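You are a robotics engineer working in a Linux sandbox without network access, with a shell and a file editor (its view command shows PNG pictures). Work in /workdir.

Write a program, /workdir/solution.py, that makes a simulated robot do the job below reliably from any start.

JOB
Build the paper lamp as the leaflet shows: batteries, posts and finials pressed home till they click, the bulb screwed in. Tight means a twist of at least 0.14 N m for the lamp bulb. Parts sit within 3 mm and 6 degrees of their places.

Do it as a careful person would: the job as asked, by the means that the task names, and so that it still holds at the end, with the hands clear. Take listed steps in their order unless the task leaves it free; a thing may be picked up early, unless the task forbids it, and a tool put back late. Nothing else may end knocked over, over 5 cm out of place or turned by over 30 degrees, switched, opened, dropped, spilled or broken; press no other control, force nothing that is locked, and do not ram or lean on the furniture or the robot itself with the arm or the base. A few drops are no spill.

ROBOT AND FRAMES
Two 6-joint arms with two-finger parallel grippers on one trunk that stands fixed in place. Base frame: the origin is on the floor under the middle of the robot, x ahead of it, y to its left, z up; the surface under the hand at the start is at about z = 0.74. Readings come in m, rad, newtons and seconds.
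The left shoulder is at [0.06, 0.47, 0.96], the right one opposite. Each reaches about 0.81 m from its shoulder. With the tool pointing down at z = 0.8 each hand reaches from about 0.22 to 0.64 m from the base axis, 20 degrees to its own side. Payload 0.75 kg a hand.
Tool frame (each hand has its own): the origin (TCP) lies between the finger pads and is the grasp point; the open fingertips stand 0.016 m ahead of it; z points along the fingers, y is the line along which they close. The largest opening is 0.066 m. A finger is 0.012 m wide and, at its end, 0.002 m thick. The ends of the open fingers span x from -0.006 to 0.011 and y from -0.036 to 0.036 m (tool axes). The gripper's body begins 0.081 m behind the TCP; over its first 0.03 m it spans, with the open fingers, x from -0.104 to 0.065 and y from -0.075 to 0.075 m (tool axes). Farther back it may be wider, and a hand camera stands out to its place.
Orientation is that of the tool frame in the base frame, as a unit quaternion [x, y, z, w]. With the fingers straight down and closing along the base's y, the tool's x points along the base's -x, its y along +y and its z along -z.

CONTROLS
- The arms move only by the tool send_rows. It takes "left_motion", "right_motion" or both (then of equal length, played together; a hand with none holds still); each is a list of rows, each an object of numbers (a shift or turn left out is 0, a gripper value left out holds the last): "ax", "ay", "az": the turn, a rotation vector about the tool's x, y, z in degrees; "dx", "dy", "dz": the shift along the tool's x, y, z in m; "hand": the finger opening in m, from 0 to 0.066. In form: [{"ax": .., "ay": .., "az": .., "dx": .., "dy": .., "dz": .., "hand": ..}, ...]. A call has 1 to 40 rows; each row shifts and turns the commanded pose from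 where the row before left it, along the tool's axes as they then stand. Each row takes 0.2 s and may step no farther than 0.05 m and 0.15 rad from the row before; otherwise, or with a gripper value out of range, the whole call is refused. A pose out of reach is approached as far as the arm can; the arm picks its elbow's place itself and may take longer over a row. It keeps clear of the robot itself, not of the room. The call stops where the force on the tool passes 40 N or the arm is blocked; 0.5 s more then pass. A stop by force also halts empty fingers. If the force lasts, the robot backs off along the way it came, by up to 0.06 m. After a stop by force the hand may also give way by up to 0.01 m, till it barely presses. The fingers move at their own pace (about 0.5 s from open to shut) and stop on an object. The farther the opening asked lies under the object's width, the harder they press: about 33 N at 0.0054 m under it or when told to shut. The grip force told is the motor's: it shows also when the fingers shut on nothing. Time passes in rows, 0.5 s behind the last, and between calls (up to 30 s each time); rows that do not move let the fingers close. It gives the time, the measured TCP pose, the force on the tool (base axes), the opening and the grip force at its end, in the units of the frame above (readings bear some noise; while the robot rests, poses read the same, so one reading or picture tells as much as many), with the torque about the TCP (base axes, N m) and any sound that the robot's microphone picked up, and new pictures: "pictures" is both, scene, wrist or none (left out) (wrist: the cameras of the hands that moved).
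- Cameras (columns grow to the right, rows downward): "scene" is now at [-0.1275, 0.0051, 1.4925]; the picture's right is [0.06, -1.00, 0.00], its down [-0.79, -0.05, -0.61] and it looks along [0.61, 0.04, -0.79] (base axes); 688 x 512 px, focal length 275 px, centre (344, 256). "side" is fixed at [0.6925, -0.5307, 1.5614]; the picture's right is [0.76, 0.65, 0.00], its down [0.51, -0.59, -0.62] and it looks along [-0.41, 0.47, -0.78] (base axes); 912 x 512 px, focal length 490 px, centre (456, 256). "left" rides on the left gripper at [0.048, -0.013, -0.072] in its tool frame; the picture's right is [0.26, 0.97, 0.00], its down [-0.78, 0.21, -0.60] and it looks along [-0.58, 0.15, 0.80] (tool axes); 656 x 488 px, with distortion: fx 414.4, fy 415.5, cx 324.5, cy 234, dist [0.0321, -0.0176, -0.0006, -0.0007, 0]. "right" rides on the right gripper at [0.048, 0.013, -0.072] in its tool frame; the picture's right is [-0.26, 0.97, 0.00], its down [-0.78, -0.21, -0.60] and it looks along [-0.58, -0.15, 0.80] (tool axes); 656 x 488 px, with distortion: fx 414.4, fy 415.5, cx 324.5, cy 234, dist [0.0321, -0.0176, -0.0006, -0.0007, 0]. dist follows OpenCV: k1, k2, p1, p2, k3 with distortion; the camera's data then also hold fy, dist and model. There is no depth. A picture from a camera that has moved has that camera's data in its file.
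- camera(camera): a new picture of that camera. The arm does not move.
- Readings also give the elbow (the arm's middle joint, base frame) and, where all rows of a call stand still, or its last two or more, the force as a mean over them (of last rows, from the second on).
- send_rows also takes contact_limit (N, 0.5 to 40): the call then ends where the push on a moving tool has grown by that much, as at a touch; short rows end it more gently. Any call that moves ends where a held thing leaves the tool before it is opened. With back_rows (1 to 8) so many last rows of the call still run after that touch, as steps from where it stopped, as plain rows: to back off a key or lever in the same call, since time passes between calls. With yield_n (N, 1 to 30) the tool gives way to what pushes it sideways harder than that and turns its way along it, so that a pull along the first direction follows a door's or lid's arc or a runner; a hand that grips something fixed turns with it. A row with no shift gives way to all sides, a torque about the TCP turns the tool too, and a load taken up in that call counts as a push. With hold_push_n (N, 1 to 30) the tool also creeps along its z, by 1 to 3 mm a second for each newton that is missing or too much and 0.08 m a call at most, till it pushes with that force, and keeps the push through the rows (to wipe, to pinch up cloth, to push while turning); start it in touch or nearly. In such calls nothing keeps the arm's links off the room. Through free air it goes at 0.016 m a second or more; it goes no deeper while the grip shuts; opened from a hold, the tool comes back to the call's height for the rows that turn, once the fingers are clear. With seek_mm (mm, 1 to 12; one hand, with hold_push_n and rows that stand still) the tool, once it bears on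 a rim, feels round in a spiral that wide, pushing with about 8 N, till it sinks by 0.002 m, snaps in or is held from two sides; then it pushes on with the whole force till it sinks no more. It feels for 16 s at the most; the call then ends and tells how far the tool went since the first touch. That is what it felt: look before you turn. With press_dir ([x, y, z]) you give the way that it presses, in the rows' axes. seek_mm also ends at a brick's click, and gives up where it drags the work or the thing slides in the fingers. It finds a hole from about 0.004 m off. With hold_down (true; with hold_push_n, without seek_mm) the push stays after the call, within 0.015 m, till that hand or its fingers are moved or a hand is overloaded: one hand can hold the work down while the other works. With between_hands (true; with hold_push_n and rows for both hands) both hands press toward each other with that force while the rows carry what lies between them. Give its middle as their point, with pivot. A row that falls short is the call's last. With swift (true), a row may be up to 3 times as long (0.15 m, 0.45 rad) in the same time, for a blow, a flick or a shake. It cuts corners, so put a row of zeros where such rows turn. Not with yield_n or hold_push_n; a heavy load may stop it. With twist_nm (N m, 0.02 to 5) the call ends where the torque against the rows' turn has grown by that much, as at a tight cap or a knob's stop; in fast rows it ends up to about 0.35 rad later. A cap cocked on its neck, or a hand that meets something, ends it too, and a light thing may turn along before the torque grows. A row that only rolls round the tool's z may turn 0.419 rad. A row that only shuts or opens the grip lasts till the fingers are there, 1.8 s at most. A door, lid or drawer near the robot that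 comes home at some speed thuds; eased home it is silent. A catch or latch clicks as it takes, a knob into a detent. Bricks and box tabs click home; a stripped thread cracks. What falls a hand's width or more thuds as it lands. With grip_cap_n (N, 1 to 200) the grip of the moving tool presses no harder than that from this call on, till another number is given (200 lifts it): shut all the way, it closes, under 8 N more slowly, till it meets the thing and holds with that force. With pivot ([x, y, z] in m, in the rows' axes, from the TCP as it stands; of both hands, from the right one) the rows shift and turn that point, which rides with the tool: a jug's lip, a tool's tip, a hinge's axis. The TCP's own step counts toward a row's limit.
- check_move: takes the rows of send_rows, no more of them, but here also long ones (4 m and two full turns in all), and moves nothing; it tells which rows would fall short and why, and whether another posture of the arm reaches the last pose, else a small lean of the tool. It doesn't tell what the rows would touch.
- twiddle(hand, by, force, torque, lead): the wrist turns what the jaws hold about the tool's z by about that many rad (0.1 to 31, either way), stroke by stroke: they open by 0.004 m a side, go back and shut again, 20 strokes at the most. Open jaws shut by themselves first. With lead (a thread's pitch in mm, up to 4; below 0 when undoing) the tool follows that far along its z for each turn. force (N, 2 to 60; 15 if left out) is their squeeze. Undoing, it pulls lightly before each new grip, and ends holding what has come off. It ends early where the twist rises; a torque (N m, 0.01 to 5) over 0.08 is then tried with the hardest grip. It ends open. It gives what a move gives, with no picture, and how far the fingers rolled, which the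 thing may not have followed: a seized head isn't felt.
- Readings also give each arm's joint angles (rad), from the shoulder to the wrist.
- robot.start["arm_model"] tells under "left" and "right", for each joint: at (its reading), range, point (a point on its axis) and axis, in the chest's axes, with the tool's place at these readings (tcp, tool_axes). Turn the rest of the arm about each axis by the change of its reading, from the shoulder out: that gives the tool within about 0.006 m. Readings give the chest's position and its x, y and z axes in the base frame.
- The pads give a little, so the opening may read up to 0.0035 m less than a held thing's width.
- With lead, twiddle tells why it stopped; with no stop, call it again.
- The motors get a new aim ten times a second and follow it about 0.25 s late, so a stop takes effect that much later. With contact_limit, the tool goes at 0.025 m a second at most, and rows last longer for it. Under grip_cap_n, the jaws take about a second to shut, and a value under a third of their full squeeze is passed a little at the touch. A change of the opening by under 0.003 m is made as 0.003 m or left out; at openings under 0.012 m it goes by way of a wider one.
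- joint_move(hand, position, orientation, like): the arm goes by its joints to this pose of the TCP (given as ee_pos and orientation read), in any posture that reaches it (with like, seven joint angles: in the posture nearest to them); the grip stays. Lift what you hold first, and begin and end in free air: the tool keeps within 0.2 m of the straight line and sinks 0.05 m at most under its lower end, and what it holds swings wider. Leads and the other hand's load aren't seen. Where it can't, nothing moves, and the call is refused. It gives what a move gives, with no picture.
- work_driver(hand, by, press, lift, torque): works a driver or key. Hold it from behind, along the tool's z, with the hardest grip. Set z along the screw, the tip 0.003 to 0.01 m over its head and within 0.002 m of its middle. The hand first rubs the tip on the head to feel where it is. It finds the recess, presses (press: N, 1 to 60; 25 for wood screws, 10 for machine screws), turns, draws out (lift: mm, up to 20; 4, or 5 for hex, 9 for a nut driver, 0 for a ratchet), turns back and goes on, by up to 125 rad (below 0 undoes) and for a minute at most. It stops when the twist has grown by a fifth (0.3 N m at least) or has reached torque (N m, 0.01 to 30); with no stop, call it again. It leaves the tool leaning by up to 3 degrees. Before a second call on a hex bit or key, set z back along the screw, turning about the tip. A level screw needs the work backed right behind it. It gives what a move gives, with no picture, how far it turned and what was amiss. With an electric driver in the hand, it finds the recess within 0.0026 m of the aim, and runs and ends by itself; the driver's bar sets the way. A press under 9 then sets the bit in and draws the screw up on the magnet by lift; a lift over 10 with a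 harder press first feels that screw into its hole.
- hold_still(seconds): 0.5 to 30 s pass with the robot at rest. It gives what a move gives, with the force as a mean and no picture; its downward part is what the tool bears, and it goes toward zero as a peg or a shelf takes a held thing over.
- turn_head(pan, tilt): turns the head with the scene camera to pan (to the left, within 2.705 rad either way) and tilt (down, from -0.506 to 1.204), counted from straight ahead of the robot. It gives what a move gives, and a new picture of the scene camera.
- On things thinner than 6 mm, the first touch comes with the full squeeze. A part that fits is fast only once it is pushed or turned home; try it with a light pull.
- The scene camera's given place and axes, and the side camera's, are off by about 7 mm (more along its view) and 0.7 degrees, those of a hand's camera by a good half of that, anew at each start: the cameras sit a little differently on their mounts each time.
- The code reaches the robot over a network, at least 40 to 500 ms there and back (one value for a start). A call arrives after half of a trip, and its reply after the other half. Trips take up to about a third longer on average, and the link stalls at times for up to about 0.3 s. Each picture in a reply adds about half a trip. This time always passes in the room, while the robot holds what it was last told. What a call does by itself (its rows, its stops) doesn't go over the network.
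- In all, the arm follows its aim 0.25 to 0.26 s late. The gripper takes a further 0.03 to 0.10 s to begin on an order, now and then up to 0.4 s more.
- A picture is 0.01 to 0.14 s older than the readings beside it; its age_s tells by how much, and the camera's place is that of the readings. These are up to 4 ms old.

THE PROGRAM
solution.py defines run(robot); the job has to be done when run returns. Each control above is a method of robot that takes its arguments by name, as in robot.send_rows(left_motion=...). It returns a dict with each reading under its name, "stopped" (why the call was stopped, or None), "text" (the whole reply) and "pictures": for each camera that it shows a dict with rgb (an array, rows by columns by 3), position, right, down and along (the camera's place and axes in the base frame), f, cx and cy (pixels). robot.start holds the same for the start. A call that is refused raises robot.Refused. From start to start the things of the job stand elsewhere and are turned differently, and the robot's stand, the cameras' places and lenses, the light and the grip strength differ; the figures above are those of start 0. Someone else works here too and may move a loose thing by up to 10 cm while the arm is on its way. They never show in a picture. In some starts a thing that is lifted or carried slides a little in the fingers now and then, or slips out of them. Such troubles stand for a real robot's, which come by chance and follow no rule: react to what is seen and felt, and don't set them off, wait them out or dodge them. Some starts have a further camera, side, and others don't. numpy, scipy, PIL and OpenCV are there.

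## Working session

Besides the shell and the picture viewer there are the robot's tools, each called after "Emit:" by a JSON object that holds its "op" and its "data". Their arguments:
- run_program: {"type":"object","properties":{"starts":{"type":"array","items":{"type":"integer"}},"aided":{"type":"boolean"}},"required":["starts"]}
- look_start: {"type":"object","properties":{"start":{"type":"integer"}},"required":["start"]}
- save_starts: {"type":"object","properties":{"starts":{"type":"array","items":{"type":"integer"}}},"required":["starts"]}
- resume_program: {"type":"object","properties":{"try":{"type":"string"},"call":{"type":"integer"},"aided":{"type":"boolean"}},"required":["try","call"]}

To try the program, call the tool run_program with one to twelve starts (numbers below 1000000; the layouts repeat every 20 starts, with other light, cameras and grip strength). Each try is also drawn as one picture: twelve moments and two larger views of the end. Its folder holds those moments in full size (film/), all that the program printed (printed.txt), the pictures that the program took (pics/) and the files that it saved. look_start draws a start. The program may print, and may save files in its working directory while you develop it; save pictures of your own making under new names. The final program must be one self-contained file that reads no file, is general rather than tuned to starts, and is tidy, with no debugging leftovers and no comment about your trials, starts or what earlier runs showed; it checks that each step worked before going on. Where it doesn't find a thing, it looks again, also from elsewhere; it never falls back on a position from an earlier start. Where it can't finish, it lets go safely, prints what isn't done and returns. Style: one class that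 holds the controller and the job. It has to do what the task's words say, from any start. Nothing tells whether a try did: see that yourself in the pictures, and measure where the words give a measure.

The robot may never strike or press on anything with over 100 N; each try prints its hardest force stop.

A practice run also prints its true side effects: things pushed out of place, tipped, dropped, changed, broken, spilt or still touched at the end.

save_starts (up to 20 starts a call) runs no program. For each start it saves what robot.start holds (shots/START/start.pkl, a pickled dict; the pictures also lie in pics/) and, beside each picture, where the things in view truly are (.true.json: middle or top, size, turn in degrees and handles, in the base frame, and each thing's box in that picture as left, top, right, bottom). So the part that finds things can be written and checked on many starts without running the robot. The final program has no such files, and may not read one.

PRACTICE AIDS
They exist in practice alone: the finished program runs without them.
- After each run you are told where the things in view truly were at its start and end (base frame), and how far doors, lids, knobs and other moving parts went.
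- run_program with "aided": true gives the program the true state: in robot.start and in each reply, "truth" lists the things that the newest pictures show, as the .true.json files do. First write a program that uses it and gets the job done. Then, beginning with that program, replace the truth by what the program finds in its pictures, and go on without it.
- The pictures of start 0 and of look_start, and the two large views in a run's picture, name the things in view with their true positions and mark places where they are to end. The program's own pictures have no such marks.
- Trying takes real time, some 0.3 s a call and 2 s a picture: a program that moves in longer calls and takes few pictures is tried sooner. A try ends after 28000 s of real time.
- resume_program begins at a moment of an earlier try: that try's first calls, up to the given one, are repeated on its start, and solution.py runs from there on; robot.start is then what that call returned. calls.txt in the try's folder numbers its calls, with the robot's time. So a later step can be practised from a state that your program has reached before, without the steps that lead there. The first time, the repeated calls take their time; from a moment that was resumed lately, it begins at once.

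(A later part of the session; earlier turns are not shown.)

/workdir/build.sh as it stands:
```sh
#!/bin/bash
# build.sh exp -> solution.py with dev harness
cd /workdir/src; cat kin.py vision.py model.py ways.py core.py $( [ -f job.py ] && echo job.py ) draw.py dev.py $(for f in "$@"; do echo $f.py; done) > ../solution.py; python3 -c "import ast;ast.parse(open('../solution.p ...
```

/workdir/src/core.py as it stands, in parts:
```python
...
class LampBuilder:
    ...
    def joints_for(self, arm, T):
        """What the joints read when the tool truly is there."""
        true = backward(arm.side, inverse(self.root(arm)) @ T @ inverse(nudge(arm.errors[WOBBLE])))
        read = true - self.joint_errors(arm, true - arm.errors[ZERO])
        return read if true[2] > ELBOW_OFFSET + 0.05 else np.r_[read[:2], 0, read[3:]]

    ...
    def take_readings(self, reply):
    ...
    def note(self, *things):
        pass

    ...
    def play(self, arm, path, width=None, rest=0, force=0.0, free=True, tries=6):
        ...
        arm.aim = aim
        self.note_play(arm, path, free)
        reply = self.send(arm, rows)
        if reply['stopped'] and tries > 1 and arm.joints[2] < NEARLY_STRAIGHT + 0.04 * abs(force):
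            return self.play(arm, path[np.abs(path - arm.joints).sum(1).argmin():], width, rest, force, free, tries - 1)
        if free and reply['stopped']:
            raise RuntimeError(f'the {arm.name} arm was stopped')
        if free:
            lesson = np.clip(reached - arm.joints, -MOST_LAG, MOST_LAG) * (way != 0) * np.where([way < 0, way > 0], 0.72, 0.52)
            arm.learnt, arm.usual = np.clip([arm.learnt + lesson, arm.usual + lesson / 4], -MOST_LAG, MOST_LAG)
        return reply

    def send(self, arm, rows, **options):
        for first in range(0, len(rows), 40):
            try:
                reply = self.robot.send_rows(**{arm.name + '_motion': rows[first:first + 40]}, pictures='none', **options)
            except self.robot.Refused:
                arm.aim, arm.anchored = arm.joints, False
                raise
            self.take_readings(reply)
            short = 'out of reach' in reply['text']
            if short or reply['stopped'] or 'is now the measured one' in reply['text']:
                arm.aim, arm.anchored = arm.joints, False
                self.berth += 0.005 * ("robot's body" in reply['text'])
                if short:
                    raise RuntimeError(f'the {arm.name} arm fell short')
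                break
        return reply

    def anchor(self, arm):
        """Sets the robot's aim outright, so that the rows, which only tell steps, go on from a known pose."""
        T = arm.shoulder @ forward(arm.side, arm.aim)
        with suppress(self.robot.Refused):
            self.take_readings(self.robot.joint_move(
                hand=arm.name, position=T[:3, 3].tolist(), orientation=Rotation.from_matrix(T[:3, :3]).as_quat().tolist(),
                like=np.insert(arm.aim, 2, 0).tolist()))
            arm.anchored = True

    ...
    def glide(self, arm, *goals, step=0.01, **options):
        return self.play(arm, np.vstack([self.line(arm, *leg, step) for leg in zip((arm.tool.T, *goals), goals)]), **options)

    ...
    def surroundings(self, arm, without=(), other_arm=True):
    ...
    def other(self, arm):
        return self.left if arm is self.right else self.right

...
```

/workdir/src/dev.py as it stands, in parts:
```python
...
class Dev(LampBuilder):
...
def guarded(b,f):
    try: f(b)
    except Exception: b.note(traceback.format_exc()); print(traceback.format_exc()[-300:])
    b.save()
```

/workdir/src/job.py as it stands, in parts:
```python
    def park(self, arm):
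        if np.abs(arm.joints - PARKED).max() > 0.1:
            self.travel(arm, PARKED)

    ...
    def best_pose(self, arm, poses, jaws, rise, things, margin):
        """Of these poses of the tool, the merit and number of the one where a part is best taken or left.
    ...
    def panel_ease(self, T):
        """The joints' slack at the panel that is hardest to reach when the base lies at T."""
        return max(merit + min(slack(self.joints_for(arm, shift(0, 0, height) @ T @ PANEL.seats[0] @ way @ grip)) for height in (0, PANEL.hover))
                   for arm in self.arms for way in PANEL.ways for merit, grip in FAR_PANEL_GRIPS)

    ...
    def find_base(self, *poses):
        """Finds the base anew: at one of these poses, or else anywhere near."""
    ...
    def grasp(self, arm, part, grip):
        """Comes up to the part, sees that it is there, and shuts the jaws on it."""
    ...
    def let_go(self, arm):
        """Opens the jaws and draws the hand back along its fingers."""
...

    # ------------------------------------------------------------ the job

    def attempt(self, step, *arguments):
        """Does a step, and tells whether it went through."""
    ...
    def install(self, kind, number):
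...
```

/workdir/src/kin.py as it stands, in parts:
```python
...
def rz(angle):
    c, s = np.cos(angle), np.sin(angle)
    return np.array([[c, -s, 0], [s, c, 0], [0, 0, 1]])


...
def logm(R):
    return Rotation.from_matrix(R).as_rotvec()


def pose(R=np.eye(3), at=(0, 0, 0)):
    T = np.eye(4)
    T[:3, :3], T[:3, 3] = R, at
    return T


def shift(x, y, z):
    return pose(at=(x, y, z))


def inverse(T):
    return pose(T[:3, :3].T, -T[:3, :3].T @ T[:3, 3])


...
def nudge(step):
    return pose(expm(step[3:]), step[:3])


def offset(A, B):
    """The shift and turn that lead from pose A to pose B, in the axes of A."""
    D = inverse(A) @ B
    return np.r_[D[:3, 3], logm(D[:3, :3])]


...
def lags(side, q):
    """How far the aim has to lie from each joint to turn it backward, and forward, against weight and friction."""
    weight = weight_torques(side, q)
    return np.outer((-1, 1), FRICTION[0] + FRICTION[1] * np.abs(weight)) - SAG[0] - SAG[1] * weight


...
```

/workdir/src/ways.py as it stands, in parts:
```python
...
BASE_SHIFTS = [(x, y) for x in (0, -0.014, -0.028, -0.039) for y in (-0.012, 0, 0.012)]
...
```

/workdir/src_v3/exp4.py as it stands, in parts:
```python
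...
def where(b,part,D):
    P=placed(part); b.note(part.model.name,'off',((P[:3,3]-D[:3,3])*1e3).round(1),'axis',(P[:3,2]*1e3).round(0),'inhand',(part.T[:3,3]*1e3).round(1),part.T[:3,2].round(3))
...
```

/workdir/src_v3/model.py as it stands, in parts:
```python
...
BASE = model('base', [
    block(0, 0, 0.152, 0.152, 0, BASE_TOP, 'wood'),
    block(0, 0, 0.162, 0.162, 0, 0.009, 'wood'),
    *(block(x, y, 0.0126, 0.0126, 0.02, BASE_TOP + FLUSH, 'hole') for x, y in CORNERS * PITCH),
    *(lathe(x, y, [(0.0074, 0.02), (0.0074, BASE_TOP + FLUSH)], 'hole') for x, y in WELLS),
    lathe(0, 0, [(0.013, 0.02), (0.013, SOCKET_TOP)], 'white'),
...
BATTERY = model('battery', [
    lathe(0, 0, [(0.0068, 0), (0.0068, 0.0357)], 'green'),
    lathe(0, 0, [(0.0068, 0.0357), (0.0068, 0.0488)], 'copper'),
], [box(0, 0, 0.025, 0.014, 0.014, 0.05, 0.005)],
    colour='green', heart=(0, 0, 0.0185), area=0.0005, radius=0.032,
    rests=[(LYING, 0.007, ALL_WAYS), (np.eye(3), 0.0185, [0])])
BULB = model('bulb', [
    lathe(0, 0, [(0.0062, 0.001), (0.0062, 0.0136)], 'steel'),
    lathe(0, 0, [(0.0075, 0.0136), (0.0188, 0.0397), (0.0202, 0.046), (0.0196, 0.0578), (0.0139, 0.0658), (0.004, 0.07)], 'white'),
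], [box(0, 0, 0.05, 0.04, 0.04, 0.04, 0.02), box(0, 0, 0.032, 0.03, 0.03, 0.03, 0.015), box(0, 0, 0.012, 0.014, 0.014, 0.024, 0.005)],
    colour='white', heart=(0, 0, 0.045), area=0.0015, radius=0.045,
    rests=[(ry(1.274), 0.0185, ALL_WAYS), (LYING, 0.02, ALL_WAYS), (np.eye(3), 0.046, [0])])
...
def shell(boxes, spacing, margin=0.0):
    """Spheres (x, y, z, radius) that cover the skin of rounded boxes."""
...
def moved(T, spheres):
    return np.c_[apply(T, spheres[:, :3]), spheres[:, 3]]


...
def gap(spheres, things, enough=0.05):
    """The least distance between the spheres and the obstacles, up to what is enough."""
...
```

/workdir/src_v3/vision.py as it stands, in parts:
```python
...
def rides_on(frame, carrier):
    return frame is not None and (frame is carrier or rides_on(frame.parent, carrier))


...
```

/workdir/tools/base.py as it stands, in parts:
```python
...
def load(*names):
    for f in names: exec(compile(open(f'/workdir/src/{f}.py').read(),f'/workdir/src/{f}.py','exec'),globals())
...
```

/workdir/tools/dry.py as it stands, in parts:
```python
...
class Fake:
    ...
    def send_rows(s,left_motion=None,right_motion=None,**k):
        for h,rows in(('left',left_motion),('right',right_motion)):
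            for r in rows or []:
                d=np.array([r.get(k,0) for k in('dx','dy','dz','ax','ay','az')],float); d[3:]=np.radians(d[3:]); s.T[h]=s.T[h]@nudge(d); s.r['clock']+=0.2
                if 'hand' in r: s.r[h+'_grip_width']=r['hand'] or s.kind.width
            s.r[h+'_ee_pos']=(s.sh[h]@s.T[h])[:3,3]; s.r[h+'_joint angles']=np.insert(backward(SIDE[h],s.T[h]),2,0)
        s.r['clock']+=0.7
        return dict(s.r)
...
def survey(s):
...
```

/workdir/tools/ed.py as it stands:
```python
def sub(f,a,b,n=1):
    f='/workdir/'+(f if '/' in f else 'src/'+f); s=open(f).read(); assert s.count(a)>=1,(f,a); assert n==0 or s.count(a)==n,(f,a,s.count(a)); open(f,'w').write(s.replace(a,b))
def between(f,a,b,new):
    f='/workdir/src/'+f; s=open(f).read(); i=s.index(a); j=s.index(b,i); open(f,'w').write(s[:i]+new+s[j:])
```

```bash
cd /workdir && grep -h "out of reach" runs/01*/dev.txt | cut -c1-330 | head -5; for d in runs/017_* runs/018_*; do echo == $d; grep -E "ease|ROOM|HOLD|pull|carried|\] base [^s]" $d/dev.txt | cut -c1-200; done
```

```text
[46 100] REPLY right None right hand out of reach, approached as far as the arm can: row 28 (row 28: the arm would meet the robot's body; short by 0.006 m and 0.0 rad)
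[48 103] REPLY right None right hand out of reach, approached as far as the arm can: row 5 (row 5: the arm would meet the robot's body; short by 0.009 m and 0.0 rad)
[50 106] REPLY right None right hand out of reach, approached as far as the arm can: row 7 (row 7: the arm would meet the robot's body; short by 0.005 m and 0.0 rad)
[85 162] REPLY left None left hand out of reach, approached as far as the arm can: row 4 (row 4: the arm would meet the robot's body; short by 0.027 m and 0.122 rad)
[262 515] SETBACK a straight way is out of reach
== runs/017_start101
[47 88] ease 0.2195
[47 88] ROOM [0. 0. 0.] [ 0.     0.    -0.092] 0.3108
[62 121] base [ 0.0015 -0.0001  0.0001] [ 0.     -0.     -0.1209]
[143 276] ease 0.3924
== runs/017_start122
[58 86] ease -0.02445
[58 86] ROOM [0. 0. 0.] [0.    0.    0.276] 0.2924
[73 114] base [-0.0003  0.0004  0.0002] [-0.0001 -0.0001  0.2592]
[189 308] ease 0.3752
== runs/017_start123
[47 75] ease -0.4
[47 75] ROOM [-0.014  0.012  0.   ] [0.    0.    0.368] 0.2371
[61 100] base [-0.014   0.0117  0.0001] [-0.     -0.0001  0.3615]
[289 444] ease 0.2744
== runs/017_start124
[47 84] ease 0.314
[184 351] ease 0.3091
== runs/017_start126
[57 108] ease 0.2234
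[187 349] ease 0.2246
== runs/017_start130
[47 68] ease -0.4
[47 68] ROOM [-0.014  0.012  0.   ] [0.    0.    0.276] 0.262
[62 94] base [-0.0136  0.013   0.0001] [ 0.     -0.      0.3045]
[189 323] ease 0.3893
== runs/017_start132
[47 84] ease -0.4
[47 84] ROOM [0.    0.012 0.   ] [0.    0.    0.276] 0.09452
[62 115] base [0.0002 0.0115 0.0002] [ 0.     -0.0001  0.2727]
[189 318] ease 0.1606
[189 318] ROOM [-0.014 -0.012  0.   ] [ 0.     0.    -0.368] 0.2648
[205 356] base [-0.0129 -0.0103  0.0005] [-0.0001 -0.0001 -0.2046]
== runs/017_start135
[47 77] ease 0.4448
[172 303] ease 0.4474
== runs/017_start137
[47 78] ease -0.4
[215 324] ease -0.4
[215 324] ROOM [-0.041  0.012  0.   ] [0.   0.   0.46] 0.1466
[233 356] base [-0.0012 -0.0006  0.0003] [ 0.     -0.0002  0.2053]
== runs/017_start139
[57 101] ease 0.5241
[178 294] ease 0.5287
== runs/018_start123
[47 73] ease -0.4
[47 73] ROOM [-0.014  0.012  0.   ] [0.    0.    0.368] 0.2983
[47 73] HOLD right [ 0.5579  0.3221 -0.7648] [ 0.8549  0.9292  1.1294 -0.5085  0.4257  0.7627] [ 0.7993  0.9073  1.1749  0.1612  0.3397 -0.1795]
[54 85] pull 6 [1.0529 1.3031 4.3394] [2.9, 3.6, -18.1]
[55 86] carried [  2.727  -14.9447   5.1489 179.2755   2.2248 210.6508] [-3.5, -6.6, -1.0]
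[56 90] carried [-0.4601 -6.7276 -1.0934  3.9145  2.1702  4.7866] [19.5, 18.1, -14.9]
[62 101] base [-0.009   0.0076  0.0001] [-0.0001 -0.      0.1203]
[62 101] ease -0.2127
[62 101] ROOM [0.    0.012 0.   ] [0.   0.   0.46] 0.2946
[62 101] HOLD left [ 0.1667 -0.6223 -0.7648] [0.6614 0.9236 1.1518 0.7264 0.5511 2.1264] [0.7276 0.8881 1.2243 0.2759 0.3509 2.8434]
[71 121] pull 6 [-0.5831  0.8805  0.136 ] [3.5, -2.5, -18.0]
[72 122] pull 8 [-0.8772 -0.59    1.0953] [15.4, -10.3, -21.8]
[76 129] pull 10 [ 2.1123 -1.7226  3.8244] [18.1, -13.1, -28.6]
[82 136] carried [  -1.0011    5.0133    5.7554 -179.7645    7.4987  207.5381] [-1.2, -1.7, 1.3]
[83 139] carried [ 2.1135  6.5156 -0.4871 -1.277   2.3137  1.0452] [21.1, -20.3, -16.3]
[89 154] base [-0.0041  0.0064  0.0002] [ 0.0001 -0.0001  0.1988]
[89 154] ease 0.02013
[89 154] ROOM [-0.014  0.012  0.   ] [0.    0.    0.368] 0.2961
[89 154] HOLD left [ 0.1667 -0.6223 -0.7648] [0.6769 0.9234 1.1491 0.6536 0.5043 2.2647] [0.7229 0.863  1.2735 0.472  0.3556 2.5837]
[96 164] pull 6 [-0.2673 -0.0545  0.437 ] [0.3, 0.5, -18.4]
[97 166] pull 8 [ 0.0392 -0.6859  2.0192] [14.5, -11.5, -20.3]
[98 168] pull 10 [ 0.2194 -0.6962  2.4265] [19.3, -17.2, -21.0]
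[104 176] carried [  4.7876  -4.8136  10.6767 -65.5126   5.2395  83.6809] [-5.6, 1.6, -2.0]
[105 178] carried [ 1.7637 -1.2653 -0.5144  2.2918  3.9625  3.7633] [22.9, -15.8, -15.3]
[110 187] base [-0.0131  0.0113  0.0002] [-0.0001 -0.0002  0.3405]
[304 519] ease 0.24
== runs/018_start132
[47 82] ease -0.4
[47 82] ROOM [0.    0.012 0.   ] [0.    0.    0.276] 0.1623
[47 82] HOLD left [ 0.2178 -0.8128 -0.5403] [ 0.6098  0.9911  1.1828  1.417   0.5845 -1.8647] [ 0.672   0.8972  1.3866  1.9003  0.3256 -2.1667]
[55 98] pull 6 [-0.1033  0.6064  0.1169] [19.6, -14.7, -23.5]
[56 100] pull 8 [-0.0957  0.6023  0.4233] [13.2, -9.2, -23.7]
[57 101] pull 10 [-0.4849  0.4933  1.0368] [17.0, -9.8, -25.6]
[59 104] carried [ -0.6214  -3.8807  11.5368 218.4805  -5.3665 130.0755] [-6.9, 2.1, -1.5]
[60 107] carried [-1.2565 -3.2757  0.5752 10.9927 -4.7812  3.9298] [17.6, -15.8, -21.2]
[66 122] base [-0.0017  0.0065  0.0002] [-0.0001 -0.0002  0.057 ]
[66 122] ease -0.4
[66 122] ROOM [0.    0.012 0.   ] [0.   0.   0.46] 0.2731
[66 122] HOLD left [ 0.3221 -0.5579 -0.7648] [ 0.719   0.9193  1.1464  0.4303  0.4299 -0.651 ] [ 0.8086  0.9053  1.1748 -0.3692  0.3977  0.4676]
[73 135] pull 6 [-0.8294 -0.0828  0.6231] [1.5, -3.0, -18.8]
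[74 137] pull 8 [-0.5153  0.0054  1.1217] [22.8, -18.0, -20.7]
[75 138] pull 10 [0.1909 0.3054 1.9294] [14.8, -13.1, -20.8]
[81 147] carried [  0.001   -2.7449   5.9491 199.3561  -6.3951 238.6448] [-0.9, -0.2, -0.2]
[82 151] carried [-1.8215 -2.1953 -1.6205  0.0232 -4.9902  9.1476] [-10.5, 11.9, 0.8]
[89 166] base [-0.0022  0.0087  0.0002] [-0.    -0.     0.132]
[89 166] ease -0.4
[89 166] ROOM [0.    0.012 0.   ] [0.   0.   0.46] 0.2726
[89 166] HOLD left [ 0.1667 -0.6223 -0.7648] [0.6699 0.9402 1.12   0.6515 0.5441 2.1147] [0.7427 0.8912 1.2207 0.2131 0.34   2.8126]
[97 184] pull 6 [ 2.727  -1.4169  5.4242] [-0.4, -0.3, -16.2]
[98 187] carried [ -2.4728   1.6541   5.0478 -55.9952  -3.4186  62.9553] [-11.2, 7.9, -2.0]
[99 189] carried [  1.1799   2.3324   0.3139 -10.755    5.458   14.8739] [17.6, -16.1, -13.6]
[105 198] base [-0.0002  0.0081  0.0002] [-0.0002 -0.0002  0.0979]
[249 485] ease -0.4
[249 485] ROOM [-0.028  0.     0.   ] [0.    0.    0.368] 0.3214
[249 485] HOLD left [ 0.6212 -0.3587 -0.6967] [ 0.8667  0.9119  1.2333 -0.9215  0.3927 -1.9855] [ 0.981   0.9591  1.1353 -0.9707  0.6894 -1.6948]
[257 507] pull 6 [-0.4205  0.1074  0.0998] [2.3, -0.9, 0.4]
[258 509] pull 8 [ 0.1758 -0.0135  0.4955] [4.4, -6.3, -28.2]
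[259 511] pull 10 [ 1.7449 -0.5822  0.0982] [1.3, -1.2, -3.5]
[260 514] carried [ 23.2632   5.8199 -12.9741 -21.6313  37.6724 -13.8762] [-12.8, 20.3, -6.1]
[261 518] carried [ 1.9949  0.2786 -1.1348 -3.2453  6.7104 -4.2336] [0.1, 0.2, -3.1]
[267 526] base [-0.0272 -0.0007  0.0004] [-0.0001 -0.0001  0.3612]
[267 526] ease 0.3312
== runs/018_start137
[47 79] ease -0.4
[183 333] ease -0.4
[183 333] ROOM [-0.039  0.012  0.   ] [0.   0.   0.46] 0.2503
[183 333] HOLD left [ 0.6212 -0.3587 -0.6967] [ 0.8007  1.0301  0.9919 -0.5566  0.37   -2.507 ] [ 0.945   1.0411  0.9684 -0.9331  0.7572 -1.7623]
[192 354] pull 6 [-0.1625  0.513   0.2721] [19.4, -22.1, -21.3]
[193 356] pull 8 [0.5167 0.3301 1.2405] [22.0, -24.2, -23.2]
[194 358] pull 10 [ 0.1301 -0.5069  2.024 ] [16.4, -19.7, -24.7]
[200 366] carried [  16.0047    5.0931   23.8718 -223.3938    3.8884  216.0573] [-6.5, 3.5, 4.3]
[201 370] carried [ 1.6859  0.732  -0.6994 -6.0526  0.8124 13.8019] [-14.9, 23.1, 0.2]
[207 377] base [-0.0374  0.0104  0.0002] [ 0.     -0.      0.2348]
[207 377] ease -0.03366
[207 377] ROOM [-0.014  0.012  0.   ] [0.   0.   0.46] 0.185
[207 377] HOLD left [ 0.4555 -0.4555 -0.7648] [ 0.8219  0.9237  1.1557 -0.455   0.3968 -2.5948] [ 0.841   1.0281  0.9434 -0.6025  0.5974 -2.3038]
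[215 391] pull 6 [ 0.5106 -0.0446  1.0839] [-2.5, 3.7, -17.6]
[216 393] pull 8 [0.2557 0.0486 1.3707] [1.0, -1.0, -19.4]
[217 394] pull 10 [ 0.0947 -1.3719  2.4697] [11.5, -14.3, -21.1]
[218 397] carried [  9.393    2.2834  -6.4188 -14.1094  21.6185   1.8367] [-18.7, 24.5, -3.0]
[219 400] carried [ 0.5622  1.0671 -1.1434 -0.5181 -1.4458  9.1181] [-20.8, 24.2, 9.3]
[224 407] base [-0.0139  0.0107  0.0002] [ 0.     -0.0002  0.5979]
[224 407] ease 0.1548
[224 407] ROOM [-0.039  0.012  0.   ] [0.   0.   0.46] 0.2567
[224 407] HOLD left [ 0.595  -0.595  -0.5403] [ 0.9131  1.042   1.0718 -1.3607  0.5824  1.6725] [ 0.912   0.9408  1.2893 -1.609   0.4526  1.8697]
[233 425] pull 6 [-0.7437  0.6136  0.1539] [13.4, -15.0, -21.9]
[234 426] pull 8 [-1.0773  0.6976  0.3537] [11.9, -16.2, -23.0]
[236 430] pull 10 [ 0.0214 -1.8052  4.0978] [14.2, -20.2, -30.3]
[242 438] carried [  -8.3119    3.6861   20.6417 -105.8206   -1.0004  -65.7487] [-1.4, 5.2, -0.3]
[243 440] carried [ -3.3742   2.8744   1.6739 -10.1439   0.9046 -10.2622] [14.6, -18.2, -18.6]
[250 456] base [-0.0344  0.0121  0.0004] [-0.     -0.0001  0.6392]
```

```bash
cd /workdir; diff src_v3/job.py src/job.py | grep -A40 "def make_room\|move_base" | head -120; cat src/exp11.py
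```

```text
<     def make_room(self):
<         """Shifts and turns the base a little, if the far panel would be out of reach otherwise."""
<         ease = self.panel_ease(self.base.T)
---
>     def better_place(self):
>         """A pose near the base's first one that brings the far panel within easier reach, if there is need and room."""
>         ease, now = self.panel_ease(self.base.T), logm(self.base.T[:3, :3])[2]
496c504
<             return
---
>             return None
499,500c507,508
<         goals = []
<         for x, y, turn in product((0, -0.014, -0.028, -0.041), (-0.012, 0, 0.012), np.arange(-4, 6) * 0.092):
---
>         goals = [(ease + 0.02, None)]
>         for (x, y), turn in product(BASE_SHIFTS, np.arange(-4, 6) * 0.092):
504,519c512,534
<                 goals.append((min(self.panel_ease(T), 0.32) - np.hypot(x, y) - 0.1 * abs(turn) + 3 * min(room, 0.015) - 0.045, T))
<         merit, goal = max(goals, key=lambda option: option[0], default=(ease, None))
<         if merit < ease + 0.02:
<             return
<         self.note('ROOM', goal[:3, 3], logm(goal[:3, :3]), merit)
<         things, holds = self.surroundings(self.left, [self.base], other_arm=False), []
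<         for arm in [arm for arm in self.arms if arm.held is None]:
<             stops = [(G, *(self.joints_for(arm, T @ G) for T in (self.base.T, goal))) for _, grip in BASE.grips for G in BASE.ways @ grip]
<             choice = [G for G, first, last in stops if slack(last) > 70 * self.margin and np.abs(last - first).max() < 1.5]
<             best = self.best_pose(arm, [self.base.T @ G for G in choice], BASE, 0.0, things, self.margin)
<             if best is not None:
<                 holds.append(Record(merit=best[0], arm=arm, grip=choice[best[1]]))
<         if not holds:
<             raise RuntimeError('the base is out of reach')
<         hold = max(holds, key=lambda hold: hold.merit)
<         self.move_base(hold.arm, hold.grip, goal)
---
>                 effort = np.hypot(x, y) + 0.1 * abs(turn - now)
>                 goals.append((min(self.panel_ease(T), 0.32) - effort + 3 * min(room, 0.015) - 0.045, T))
>         return max(goals, key=lambda option: option[0])[1]
> 
>     def make_room(self):
>         """Shifts and turns the base a little while the far panel is out of easy reach, with the elbow bent as far as may be."""
>         for _ in range(3):
>             goal = self.better_place()
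>             if goal is None:
>                 return
>             self.note('ROOM', goal[:3, 3], logm(goal[:3, :3]), self.panel_ease(goal))
>             things, holds = self.surroundings(self.left, [self.base], other_arm=False), []
>             for arm, grip in [(arm, G) for arm in self.arms if arm.held is None for _, grip in BASE.grips for G in BASE.ways @ grip]:
>                 first, last = (self.joints_for(arm, T @ grip) for T in (self.base.T, goal))
>                 if slack(last) > 40 * self.margin and np.abs(last - first).max() < 1.5:
>                     best = self.best_pose(arm, [self.base.T @ grip], BASE, 0.0, things, self.margin)
>                     if best is not None:
>                         holds.append(Record(merit=best[0] + 4 * min(first[2], last[2], 1.15), arm=arm, grip=grip))
>             if not holds:
>                 raise RuntimeError('the base is out of reach')
>             hold = max(holds, key=lambda hold: hold.merit)
>             self.note('HOLD', hold.arm.name, hold.grip[:3, 2], self.joints_for(hold.arm, self.base.T @ hold.grip), self.joints_for(hold.arm, goal @ hold.grip))
>             self.move_base(hold.arm, hold.grip, goal)
525c540
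<         before, start, up = self.base.T, arm.tool.T.copy(), shift(0, 0, 0.003)
---
>         before, start, up = self.base.T, arm.tool.T.copy(), shift(0, 0, 0.006)
528c543,548
<         for T, force in ((up @ start, -BASE_WEIGHT), (up @ end, -BASE_WEIGHT), (end, 0)):
---
>         for pull in (6, 8, 10):
>             self.glide(arm, up @ start, step=0.002, rest=2, force=-pull, free=False)
>             self.note('pull', pull, (arm.tool.T - start)[:3, 3] * 1e3, self.reply[arm.name + '_force'])
>             if arm.tool.T[2, 3] > start[2, 3] + 0.004:
>                 break
>         for T, force in ((up @ end, -pull), (end, 0)):
529a550
>             self.note('carried', offset(T, arm.tool.T) * 1e3, self.reply[arm.name + '_force'])
def experiment(b):
    hold=max(b.holds_on(b.base),key=lambda h:h.merit+(h.arm.name=='left')); arm=hold.arm; other=b.other(arm)
    b.park(other); b.grasp(arm,b.base,hold.grip)
    other.course=[]; arm.course=[arm.tool.T]
    b.view(other,apply(b.base.T,(-0.05,-0.05*other.side,0.02)),0.25,other.side*1.0,0.35)
    def see(tag):
        b.loosen(b.base,variances(0.003,0.003,0.003,0.02,0.02,0.12))
        r=b.look(arm,other,focus=[b.base]); b.note(tag,'base',b.base.T[:3,3]*1e3,logm(b.base.T[:3,:3]),'tool',arm.tool.T[:3,3]*1e3,np.arctan2(arm.tool.T[1,1],arm.tool.T[0,1]),b.reply[arm.name+'_force'],b.reply[arm.name+'_wrist_torque'],arm.width)
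    see('held'); start=arm.tool.T.copy(); C=shift(*b.base.T[:3,3])
    for f in (3,6,9):
        b.glide(arm,shift(0,0,0.003)@start,step=0.002,rest=2,force=-f,free=False); see(f'pull {f}')
        if b.base.T[2,3]>0.002: break
    for t in (0.1,0.2,0.3):
        b.glide(arm,shift(0,0,0.003)@C@pose(rz(t))@inverse(C)@start,step=0.003,rest=2,force=-f,free=False); see(f'turn {t}')
    b.glide(arm,C@pose(rz(t))@inverse(C)@start,step=0.002,rest=2,free=False); see('down')
    b.let_go(arm); see('free')
def run(robot): guarded(Dev.restore(robot,'/workdir/runs/015_start103/state_60.pkl'),experiment)
```

```bash
cd /workdir && cat tools/ed.py && cat > /tmp/e.py <<'EOF'
exec(open('/workdir/tools/ed.py').read())
between('src/core.py','    def send(self, arm, rows, **options):','    def anchor(self, arm):','''    def send(self, arm, rows, **options):
        for first in range(0, len(rows), 40):
            try:
                reply = self.robot.send_rows(**{arm.name + '_motion': rows[first:first + 40]}, pictures='none', **options)
            except self.robot.Refused:
                self.reset_aims([arm])
                raise
            self.take_readings(reply)
            if reply['stopped'] or 'is now the measured one' in reply['text']:
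                self.reset_aims(self.arms)
                break
            if 'out of reach' in reply['text']:
                self.reset_aims([arm])
                self.berth += 0.005 * ("robot's body" in reply['text'])
                raise RuntimeError(f'the {arm.name} arm fell short')
        return reply

    @staticmethod
    def reset_aims(arms):
        """Follows the robot, which after a stop aims at just what holds the arms where they are."""
        for arm in arms:
            arm.aim, arm.anchored = arm.joints + 0.72 * lags(arm.side, arm.joints).mean(0), False

''')
sub('src/core.py','np.where([way < 0, way > 0], 0.72, 0.52)','np.where([way < 0, way > 0], 0.6, 0.45)')
sub('src/core.py','arm.usual + lesson / 4]','arm.usual + 0.3 * lesson]')
EOF
python3 /tmp/e.py; grep -rh "out of reach" runs/*/dev.txt runs/*/printed.txt | grep -c "measured one"; grep -rh "out of reach" runs/*/dev.txt | cut -c1-400 | tail -8; python3 - <<'EOF'
import pickle,glob
for d in sorted(glob.glob('/workdir/runs/*')):
    try: L=pickle.load(open(d+'/log.pkl','rb'))
    except Exception: continue
    for e in L:
        if isinstance(e,dict) and 'r' in e and 'out of reach' in e['r'].get('text',''):
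            print(d[-14:],e['r']['stopped'],[l for l in e['r']['text'].split('\n') if 'reach' in l or 'measured' in l]); break
EOF
```

```text
def sub(f,a,b,n=1):
    f='/workdir/'+(f if '/' in f else 'src/'+f); s=open(f).read(); assert s.count(a)>=1,(f,a); assert n==0 or s.count(a)==n,(f,a,s.count(a)); open(f,'w').write(s.replace(a,b))
def between(f,a,b,new):
    f='/workdir/src/'+f; s=open(f).read(); i=s.index(a); j=s.index(b,i); open(f,'w').write(s[:i]+new+s[j:])
0
[46 100] REPLY right None right hand out of reach, approached as far as the arm can: row 28 (row 28: the arm would meet the robot's body; short by 0.006 m and 0.0 rad)
[48 103] REPLY right None right hand out of reach, approached as far as the arm can: row 5 (row 5: the arm would meet the robot's body; short by 0.009 m and 0.0 rad)
[50 106] REPLY right None right hand out of reach, approached as far as the arm can: row 7 (row 7: the arm would meet the robot's body; short by 0.005 m and 0.0 rad)
[85 162] REPLY left None left hand out of reach, approached as far as the arm can: row 4 (row 4: the arm would meet the robot's body; short by 0.027 m and 0.122 rad)
[262 515] SETBACK a straight way is out of reach
[264 519] SETBACK a straight way is out of reach
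[762 1205] REPLY send_rows left hand out of reach, approached as far as the arm can: row 22 (row 22: the arm can't take that pose from this posture; short by 0.011 m and 0.017 rad)
[602 1091] REPLY send_rows right hand out of reach, approached as far as the arm can: row 1 (row 1: the arm is stretched; short by 0.005 m and 0.0 rad)
uns/011_start0 None ["right hand out of reach, approached as far as the arm can: row 28 (row 28: the arm would meet the robot's body; short by 0.006 m and 0.0 rad)"]
uns/011_start2 None ["left hand out of reach, approached as far as the arm can: row 4 (row 4: the arm would meet the robot's body; short by 0.027 m and 0.122 rad)"]Traceback (most recent call last):
  File "/tmp/e.py", line 2, in <module>
    between('src/core.py','    def send(self, arm, rows, **options):','    def anchor(self, arm):','''    def send(self, arm, rows, **options):
    ~~~~~~~^^^^^^^^^^^^^^^^^^^^^^^^^^^^^^^^^^^^^^^^^^^^^^^^^^^^^^^^^^^^^^^^^^^^^^^^^^^^^^^^^^^^^^^^^^^^^^^^^^^^^^^^^^^^^^^^^^^^^^^^^^^^^^^^^^^^
            for first in range(0, len(rows), 40):
            ^^^^^^^^^^^^^^^^^^^^^^^^^^^^^^^^^^^^^
    ...<20 lines>...
    
    
    ''')
    ^^^^
  File "<string>", line 4, in between
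FileNotFoundError: [Errno 2] No such file or directory: '/workdir/src/src/core.py'
```

```bash
cd /workdir && cat > /tmp/e.py <<'EOF'
exec(open('/workdir/tools/ed.py').read())
between('core.py','    def send(self, arm, rows, **options):','    def anchor(self, arm):','''    def send(self, arm, rows, **options):
        for first in range(0, len(rows), 40):
            try:
                reply = self.robot.send_rows(**{arm.name + '_motion': rows[first:first + 40]}, pictures='none', **options)
            except self.robot.Refused:
                self.reset_aims()
                raise
            self.take_readings(reply)
            short = 'out of reach' in reply['text']
            if short or reply['stopped'] or 'is now the measured one' in reply['text']:
                self.reset_aims()
                self.berth += 0.005 * ("robot's body" in reply['text'])
                if short:
                    raise RuntimeError(f'the {arm.name} arm fell short')
                break
        return reply

    def reset_aims(self):
        """Follows the robot, which after a stop aims both arms at about what holds them where they are."""
        for arm in self.arms:
            arm.aim, arm.anchored = arm.joints + 0.72 * lags(arm.side, arm.joints).mean(0), False

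''')
sub('core.py','np.where([way < 0, way > 0], 0.72, 0.52)','np.where([way < 0, way > 0], 0.6, 0.45)')
sub('core.py','arm.usual + lesson / 4]','arm.usual + 0.3 * lesson]')
between('job.py','    def better_place(self):','    # ------------------------------------------------------------ the job','''    def base_way(self, goal):
        """The poses of the base as it is first slid and then turned to the goal."""
        slid = pose(self.base.T[:3, :3], goal[:3, 3])
        return [self.base.T, slid, slid @ nudge(offset(slid, goal) / 2), goal]

    def better_place(self):
        """A pose near the base's first one that brings the far panel within easier reach, if there is need and room."""
        ease, now = self.panel_ease(self.base.T), logm(self.base.T[:3, :3])[2]
        self.note('ease', ease)
        if ease > 0.22:
            return None
        built = [part for part in self.parts if rides_on(part, self.base)]
        things, skin = self.surroundings(self.left, built + self.fixtures[:1], other_arm=False), shell(BASE.boxes, 0.012)
        goals = [(ease + 0.02, None)]
        for (x, y), turn in product(BASE_SHIFTS, np.arange(-4, 6) * 0.092):
            goal = pose(rz(turn), (x, y, 0))
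            room = min(gap(moved(T, skin), things) for T in self.base_way(goal)[1:])
            if room > 0.005:
                effort = np.linalg.norm((goal - self.base.T)[:2, 3]) + 0.1 * abs(turn - now)
                goals.append((min(self.panel_ease(goal), 0.32) - effort + 3 * min(room, 0.015) - 0.045, goal))
        return max(goals, key=lambda option: option[0])[1]

    def base_holds(self, goal):
        """The ways to hold the base on its way. The arm bears it best with the elbow well bent, and not bending further."""
        things = self.surroundings(self.left, [self.base], other_arm=False)
        for arm, grip in [(arm, G) for arm in self.arms if arm.held is None for _, grip in BASE.grips for G in BASE.ways @ grip]:
            stops = np.array([self.joints_for(arm, T @ grip) for T in self.base_way(goal)])
            if min(map(slack, stops)) > 60 * self.margin and np.ptp(stops, axis=0).max() < 1.5:
                best = self.best_pose(arm, [self.base.T @ grip], BASE, 0.0, things, self.margin)
                if best is not None:
                    bending = np.maximum(np.diff(stops[1:, 2]) + 0.005, 0).sum()
                    yield Record(merit=best[0] + 3 * min(*stops[:, 2], 1.0) - 15 * bending, arm=arm, grip=grip)

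    def make_room(self):
        """Shifts and turns the base a little while the far panel is out of easy reach."""
        for _ in range(3):
            goal = self.better_place()
            if goal is None:
                return
            self.note('ROOM', goal[:3, 3], logm(goal[:3, :3]), self.panel_ease(goal))
            hold = max(self.base_holds(goal), key=lambda hold: hold.merit, default=None)
            if hold is None:
                raise RuntimeError('the base is out of reach')
            self.note('HOLD', hold.arm.name, hold.grip[:3, 2], *[self.joints_for(hold.arm, T @ hold.grip).round(2) for T in self.base_way(goal)])
            self.move_base(hold.arm, hold.grip, goal)

    def move_base(self, arm, grip, goal):
        """Takes the base by its socket, slides it, and turns it with most of its weight off the mat."""
        self.park(self.other(arm))
        self.grasp(arm, self.base, grip)
        way, up = self.base_way(goal), shift(0, 0, 0.003)
        _, slid, _, end = way @ inverse(self.base.T) @ arm.tool.T
        self.base.astray = True
        for T, pull in ((slid, 3), (up @ slid, 6), (up @ end, 6), (end, 0)):
            for _ in range(3):
                if not self.glide(arm, T, step=0.003, rest=2, force=-pull, free=False, tries=1)['stopped']:
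                    break
            self.note('carried', (T - arm.tool.T)[:3, 3] * 1e3, logm(T[:3, :3] @ arm.tool.T[:3, :3].T), self.reply[arm.name + '_force'])
        self.base.T = goal
        self.let_go(arm)
        self.find_base(*way[::-1])

''')
sub('job.py','goal = pose(rz(turn), (x, y, 0))','goal = pose(rz(turn), (x, y, self.base.T[2, 3]))')
EOF
python3 /tmp/e.py; cat > src/exp13.py <<'EOF'
def experiment(b):
    b.survey(); b.attempt(b.make_room)
    if b.panel_ease(b.base.T)<0.22:
        for n in range(2): b.install(BATTERY,n)
        for _ in range(6):
            if any(arm.held is not None for arm in b.arms): break
            b.attempt(b.advance,BULB,BULB.seats[0])
        b.attempt(b.make_room)
    b.note('FINAL ease',b.panel_ease(b.base.T),b.base.T[:2,3],logm(b.base.T[:3,:3])[2])
def run(robot): guarded(Dev(robot),experiment)
EOF
cat tools/dryall.sh; cat src/full.py; sed -n 1,200p tools/dry.py
```

```text
#!/bin/bash
# dryall.sh "starts"
cd /workdir
echo $1 | tr ' ' '\n' | xargs -P2 -I{} sh -c "python3 tools/dry.py {} 1 >/dev/null 2>&1"
for k in $1; do f=/tmp/dry/start$k/dev.txt; echo "$k: $(grep -c DONE $f) done $(grep -c TAKE $f) takes $(grep -c 'STEP lay' $f) lay $(grep -c 'STEP pass' $f) pass $(grep -c 'no observer' $f) noobs $(grep -c ROOM $f) room | $(grep -E '^[A-Za-z]*Error' $f) $(grep SETBACK $f | cut -d' ' -f4- | uniq -c | tr -s ' \n' ' ') | $(grep pics $f) $(tail -1 $f | cut -d' ' -f3-4)"; done
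def run(robot): guarded(Dev(robot),Dev.build)
# kinematic dry run from the true places: dry.py START [NCHARS]
import pickle,sys,os,json,glob
K=int(sys.argv[1]); d='/tmp/dry/start'+sys.argv[1]; os.makedirs(d,exist_ok=True); os.chdir(d)
exec(compile(open('/workdir/solution.py').read(),'/workdir/solution.py','exec'))
class Fake:
    class Refused(Exception): pass
    def __init__(s,k):
        s.start=pickle.load(open(f'/workdir/shots/{k}/start.pkl','rb')); s.r={k:v for k,v in s.start.items() if k not in('pictures','arm_model')}; s.r['text']=''
        s.sh={h:shift(*np.add(s.start['chest position'],s.start['arm_model'][h]['point'][1])) for h in SIDE}; s.T={h:forward(SIDE[h],np.delete(s.start[h+'_joint angles'],2)) for h in SIDE}
    def joint_move(s,hand,like,**k):
        s.T[hand]=forward(SIDE[hand],np.delete(like,2)); return s.send_rows()
    def camera(s,camera): return {'pictures':{camera:s.start['pictures'][camera]}}
    def send_rows(s,left_motion=None,right_motion=None,**k):
        for h,rows in(('left',left_motion),('right',right_motion)):
            for r in rows or []:
                d=np.array([r.get(k,0) for k in('dx','dy','dz','ax','ay','az')],float); d[3:]=np.radians(d[3:]); s.T[h]=s.T[h]@nudge(d); s.r['clock']+=0.2
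                if 'hand' in r: s.r[h+'_grip_width']=r['hand'] or s.kind.width
            s.r[h+'_ee_pos']=(s.sh[h]@s.T[h])[:3,3]; s.r[h+'_joint angles']=np.insert(backward(SIDE[h],s.T[h]),2,0)
        s.r['clock']+=0.7
        return dict(s.r)
SAG*=0; FRICTION*=0; STIFFNESS*=1e6
def look(s,*a,**k): s.robot.r.r['clock']+=0.3*len(a); s.pics=getattr(s,'pics',0)+len(a); return Record(good=True,sights=[Record(view=None)])
Dev.look=look; Dev.borne_out=lambda *a,**k:True; Dev.reconsider=lambda *a:False; Dev.checkpoint=lambda *a:None
Dev.pin_down=lambda s,arms,*a: look(s,*arms)
support=lambda *a:(1,100)
op=Dev.press
def press(s,arm,f): op(s,arm,f); s.clicked=f>9
Dev.press=press
og=Dev.shut
def shut(s,arm,kind): s.robot.r.kind=kind; return og(s,arm,kind)
Dev.shut=shut
ost=Dev.stroke
def stroke(s,arm,bulb,*r):
    q=arm.tool.T.copy(); ost(s,arm,bulb,*r); a=abs(logm(arm.tool.T[:3,:3]@q[:3,:3].T)[2]); bulb.T[2,3]-=a*0.00048
    if bulb.T[2,3]<0.031: bulb.T[2,3]=0.031; return 0.5
    return 0.1
Dev.stroke=stroke
def survey(s):
    if 'STATE' in os.environ:
        o=Dev.restore(s.robot.r,'/workdir/runs/'+os.environ['STATE']); keep={k:getattr(s,k) for k in('robot','out','berth')}; vars(s).update(vars(o)); vars(s).update(keep)
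        for arm in s.arms: arm.learnt*=0; arm.usual*=0; arm.anchored=True; arm.aim=arm.joints; s.robot.r.T[arm.name]=forward(arm.side,arm.joints); s.robot.r.r[arm.name+'_grip_width']=arm.width
        return
    th={}
    for f in glob.glob(f'/workdir/shots/{K}/pics/*.true.json'):
        for t in json.load(open(f))['things']: th[t['name'],tuple(t['centre'])]=t
    fr=[t for t in th.values() if t['name']=='top frame'][0]['centre']; s.stand=shift(-fr[0],0.22-fr[1],-TABLE_HEIGHT)
    for kind,T in LAYOUT: s.add_part(kind,T.copy(),variances(kind.play))
    s.base=s.parts[0]
    for t in th.values():
        kind={'lamp roof':ROOF,'lamp bulb':BULB,'lamp battery':BATTERY,'brass finial':FINIAL}.get(t['name'])
        if kind:
            yaw=np.radians(t['yaw']); rng=np.random.default_rng(K+len(s.parts)+int(os.environ.get('SEED',0))*100)
            for i in range(50):
                R=rz(yaw if t['tilt']<5 else yaw+rng.choice([-1,1])*np.pi/2 if kind is BATTERY else rng.uniform(0,7))@ry(np.radians(t['tilt']))
                T=pose(R,apply(s.stand,t['centre']))@shift(0,0,-t['size'][2]/2)
                if gap(moved(T,shell(kind.boxes,0.01)),s.surroundings(s.left,s.fixtures[:1],other_arm=False))>0: break
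            s.add_part(kind,T,np.eye(6)*1e-6,loose=True)
    if s.wanted(): s.add_part(FINIAL,pose(rz(K)@LYING,(0.07,-0.43,0.005)) if K in(3,7,9,14) else shift(0.07,-0.33,0),np.eye(6)*1e-6,loose=True)
    for arm in s.arms: arm.tool.T=s.tool_at(arm,arm.joints)
    for arm in s.arms: s.park(arm)
Dev.survey=survey
on=Dev.note
Dev.note=lambda s,*a: on(s,*a) if 'V' in os.environ or a[0] not in('base share','misfit','closed','at part','pressed','lift','stroke') else None
osv=Dev.save
Dev.save=lambda s:(s.note('pics',s.pics),osv(s))
DRY=True
run(Fake(K))
print(open('dev.txt').read()[-int(sys.argv[2]):])
```

```bash
cd /workdir && ./build.sh exp13 && ls runs/018_start137/state_* | sort -t_ -k3 -n | head -3; for k in 3 12 10 14 16 17; do python3 tools/dry.py $k 1 >/dev/null 2>&1; echo == $k; grep -E "ease|ROOM|HOLD|SETBACK|Error" /tmp/dry/start$k/dev.txt | cut -c1-230; done
```

```text
runs/018_start137/state_47.pkl
runs/018_start137/state_49.pkl
runs/018_start137/state_68.pkl
== 3
[4 6] ease -0.4
[4 6] ROOM [0.    0.012 0.   ] [0.   0.   0.46] 0.274
[4 6] HOLD left [ 0.3993 -0.3993 -0.8253] [ 0.77  0.96  1.02  0.01  0.56 -0.02] [ 0.76  0.93  1.08  0.03  0.53 -0.05] [ 0.81  0.94  1.06 -0.26  0.57  0.43] [ 0.85  0.98  0.98 -0.45  0.7   0.8 ]
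[16 34] ease 0.274
[16 34] FINAL ease 0.274 [0.    0.012] 0.46
== 12
[4 6] ease -0.4
[4 6] ROOM [0.    0.012 0.   ] [0.   0.   0.46] 0.2751
[4 6] HOLD left [ 0.3993 -0.3993 -0.8253] [ 0.77  0.96  1.02  0.01  0.56 -0.02] [ 0.76  0.93  1.09  0.03  0.53 -0.05] [ 0.81  0.94  1.06 -0.26  0.57  0.43] [ 0.85  0.98  0.98 -0.45  0.7   0.8 ]
[16 33] ease 0.2751
[16 33] FINAL ease 0.2751 [0.    0.012] 0.46
== 10
[4 5] ease -0.4
[4 5] ROOM [-0.014  0.012  0.   ] [0.    0.    0.276] 0.3817
[4 5] HOLD left [ 0.6223 -0.1667 -0.7648] [ 0.83  0.86  1.27 -0.76  0.53  1.15] [ 0.84  0.81  1.38 -0.84  0.49  1.24] [ 0.87  0.84  1.31 -0.85  0.62  1.36] [ 0.89  0.88  1.22 -0.84  0.75  1.46]
[16 32] ease 0.3817
[16 32] FINAL ease 0.3817 [-0.014  0.012] 0.276
== 14
[4 6] ease -0.4
[4 6] ROOM [0. 0. 0.] [0.    0.    0.368] 0.3648
[4 6] HOLD left [ 0.6223 -0.1667 -0.7648] [ 0.83  0.86  1.27 -0.76  0.53  1.15] [ 0.83  0.86  1.27 -0.76  0.53  1.15] [ 0.87  0.91  1.16 -0.79  0.7   1.32] [ 0.9   0.99  1.01 -0.78  0.89  1.43]
[16 32] ease 0.3648
[16 32] FINAL ease 0.3648 [0. 0.] 0.368
== 16
[4 5] ease -0.4
[4 5] ROOM [0. 0. 0.] [0.    0.    0.368] 0.3652
[4 5] HOLD left [ 0.6223 -0.1667 -0.7648] [ 0.83  0.86  1.27 -0.77  0.53  1.15] [ 0.83  0.86  1.27 -0.77  0.53  1.15] [ 0.87  0.91  1.16 -0.79  0.7   1.32] [ 0.9   0.98  1.02 -0.78  0.88  1.43]
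[16 32] ease 0.3652
[16 32] FINAL ease 0.3652 [0. 0.] 0.368
== 17
[4 5] ease -0.4
[60 152] ease -0.4
[60 152] ROOM [-0.028  0.012  0.   ] [0.   0.   0.46] 0.2066
[60 152] SETBACK the base is out of reach
[60 152] FINAL ease -0.4 [0. 0.] 0
```

```bash
cd /workdir && sed -i 's/if min(map(slack, stops)) > 60 \* self.margin/if min(map(slack, stops)) > 40 * self.margin/' src/job.py && ./build.sh exp13 && for k in 17; do python3 tools/dry.py $k 1 >/dev/null 2>&1; echo == $k; grep -E "ease|ROOM|HOLD|SETBACK|Error" /tmp/dry/start$k/dev.txt | cut -c1-230; done; for r in 018_start137 017_start137; do STATE=$r/state_47.pkl python3 tools/dry.py 17 1 >/dev/null 2>&1;  grep -E "ease|ROOM|HOLD|SETBACK|Error" /tmp/dry/start17/dev.txt | cut -c1-230; done
```

```text
== 17
[4 5] ease -0.4
[60 152] ease -0.4
[60 152] ROOM [-0.028  0.012  0.   ] [0.   0.   0.46] 0.2066
[60 152] HOLD right [ 0.5579  0.3221 -0.7648] [ 0.77  1.09  0.8  -0.29  0.58  0.44] [ 0.82  1.03  0.91 -0.37  0.55  0.55] [ 0.77  1.01  0.96 -0.02  0.47  0.03] [ 0.71  1.03  0.92  0.34  0.53 -0.51]
[73 186] ease 0.2066
[73 186] FINAL ease 0.2066 [-0.028  0.012] 0.46
[0 79] ease -0.4
[29 64] SETBACK no battery is within reach
[29 64] SETBACK no battery is within reach
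[29 64] SETBACK no battery is within reach
[29 64] SETBACK no battery is within reach
[29 64] SETBACK no battery is within reach
[70 175] ease -0.4
[70 175] ROOM [-0.039   0.012   0.0001] [0.   0.   0.46] 0.2437
[70 175] HOLD left [ 0.4555 -0.4555 -0.7648] [ 0.73  1.07  0.85  0.05  0.52 -0.16] [ 0.76  0.91  1.16  0.03  0.35 -0.13] [ 0.82  0.93  1.14 -0.43  0.41  0.52] [ 0.87  0.97  1.05 -0.66  0.57  0.92]
[83 212] ease 0.2437
[83 212] FINAL ease 0.2437 [-0.039  0.012] 0.46
[0 78] ease -0.4
[33 86] SETBACK no battery is within reach
[33 86] SETBACK no battery is within reach
[33 86] SETBACK no battery is within reach
[33 86] SETBACK no battery is within reach
[33 86] SETBACK no battery is within reach
[71 188] ease -0.4
[71 188] ROOM [-0.014   0.012   0.0001] [0.   0.   0.46] 0.1775
[71 188] HOLD left [ 0.3993 -0.3993 -0.8253] [ 0.73  1.16  0.63  0.01  0.75 -0.12] [ 0.73  1.04  0.86  0.02  0.63 -0.13] [ 0.78  1.05  0.84 -0.23  0.66  0.29] [ 0.82  1.1   0.74 -0.42  0.78  0.64]
[84 220] ease 0.1775
[84 220] FINAL ease 0.1775 [-0.014  0.012] 0.46
```

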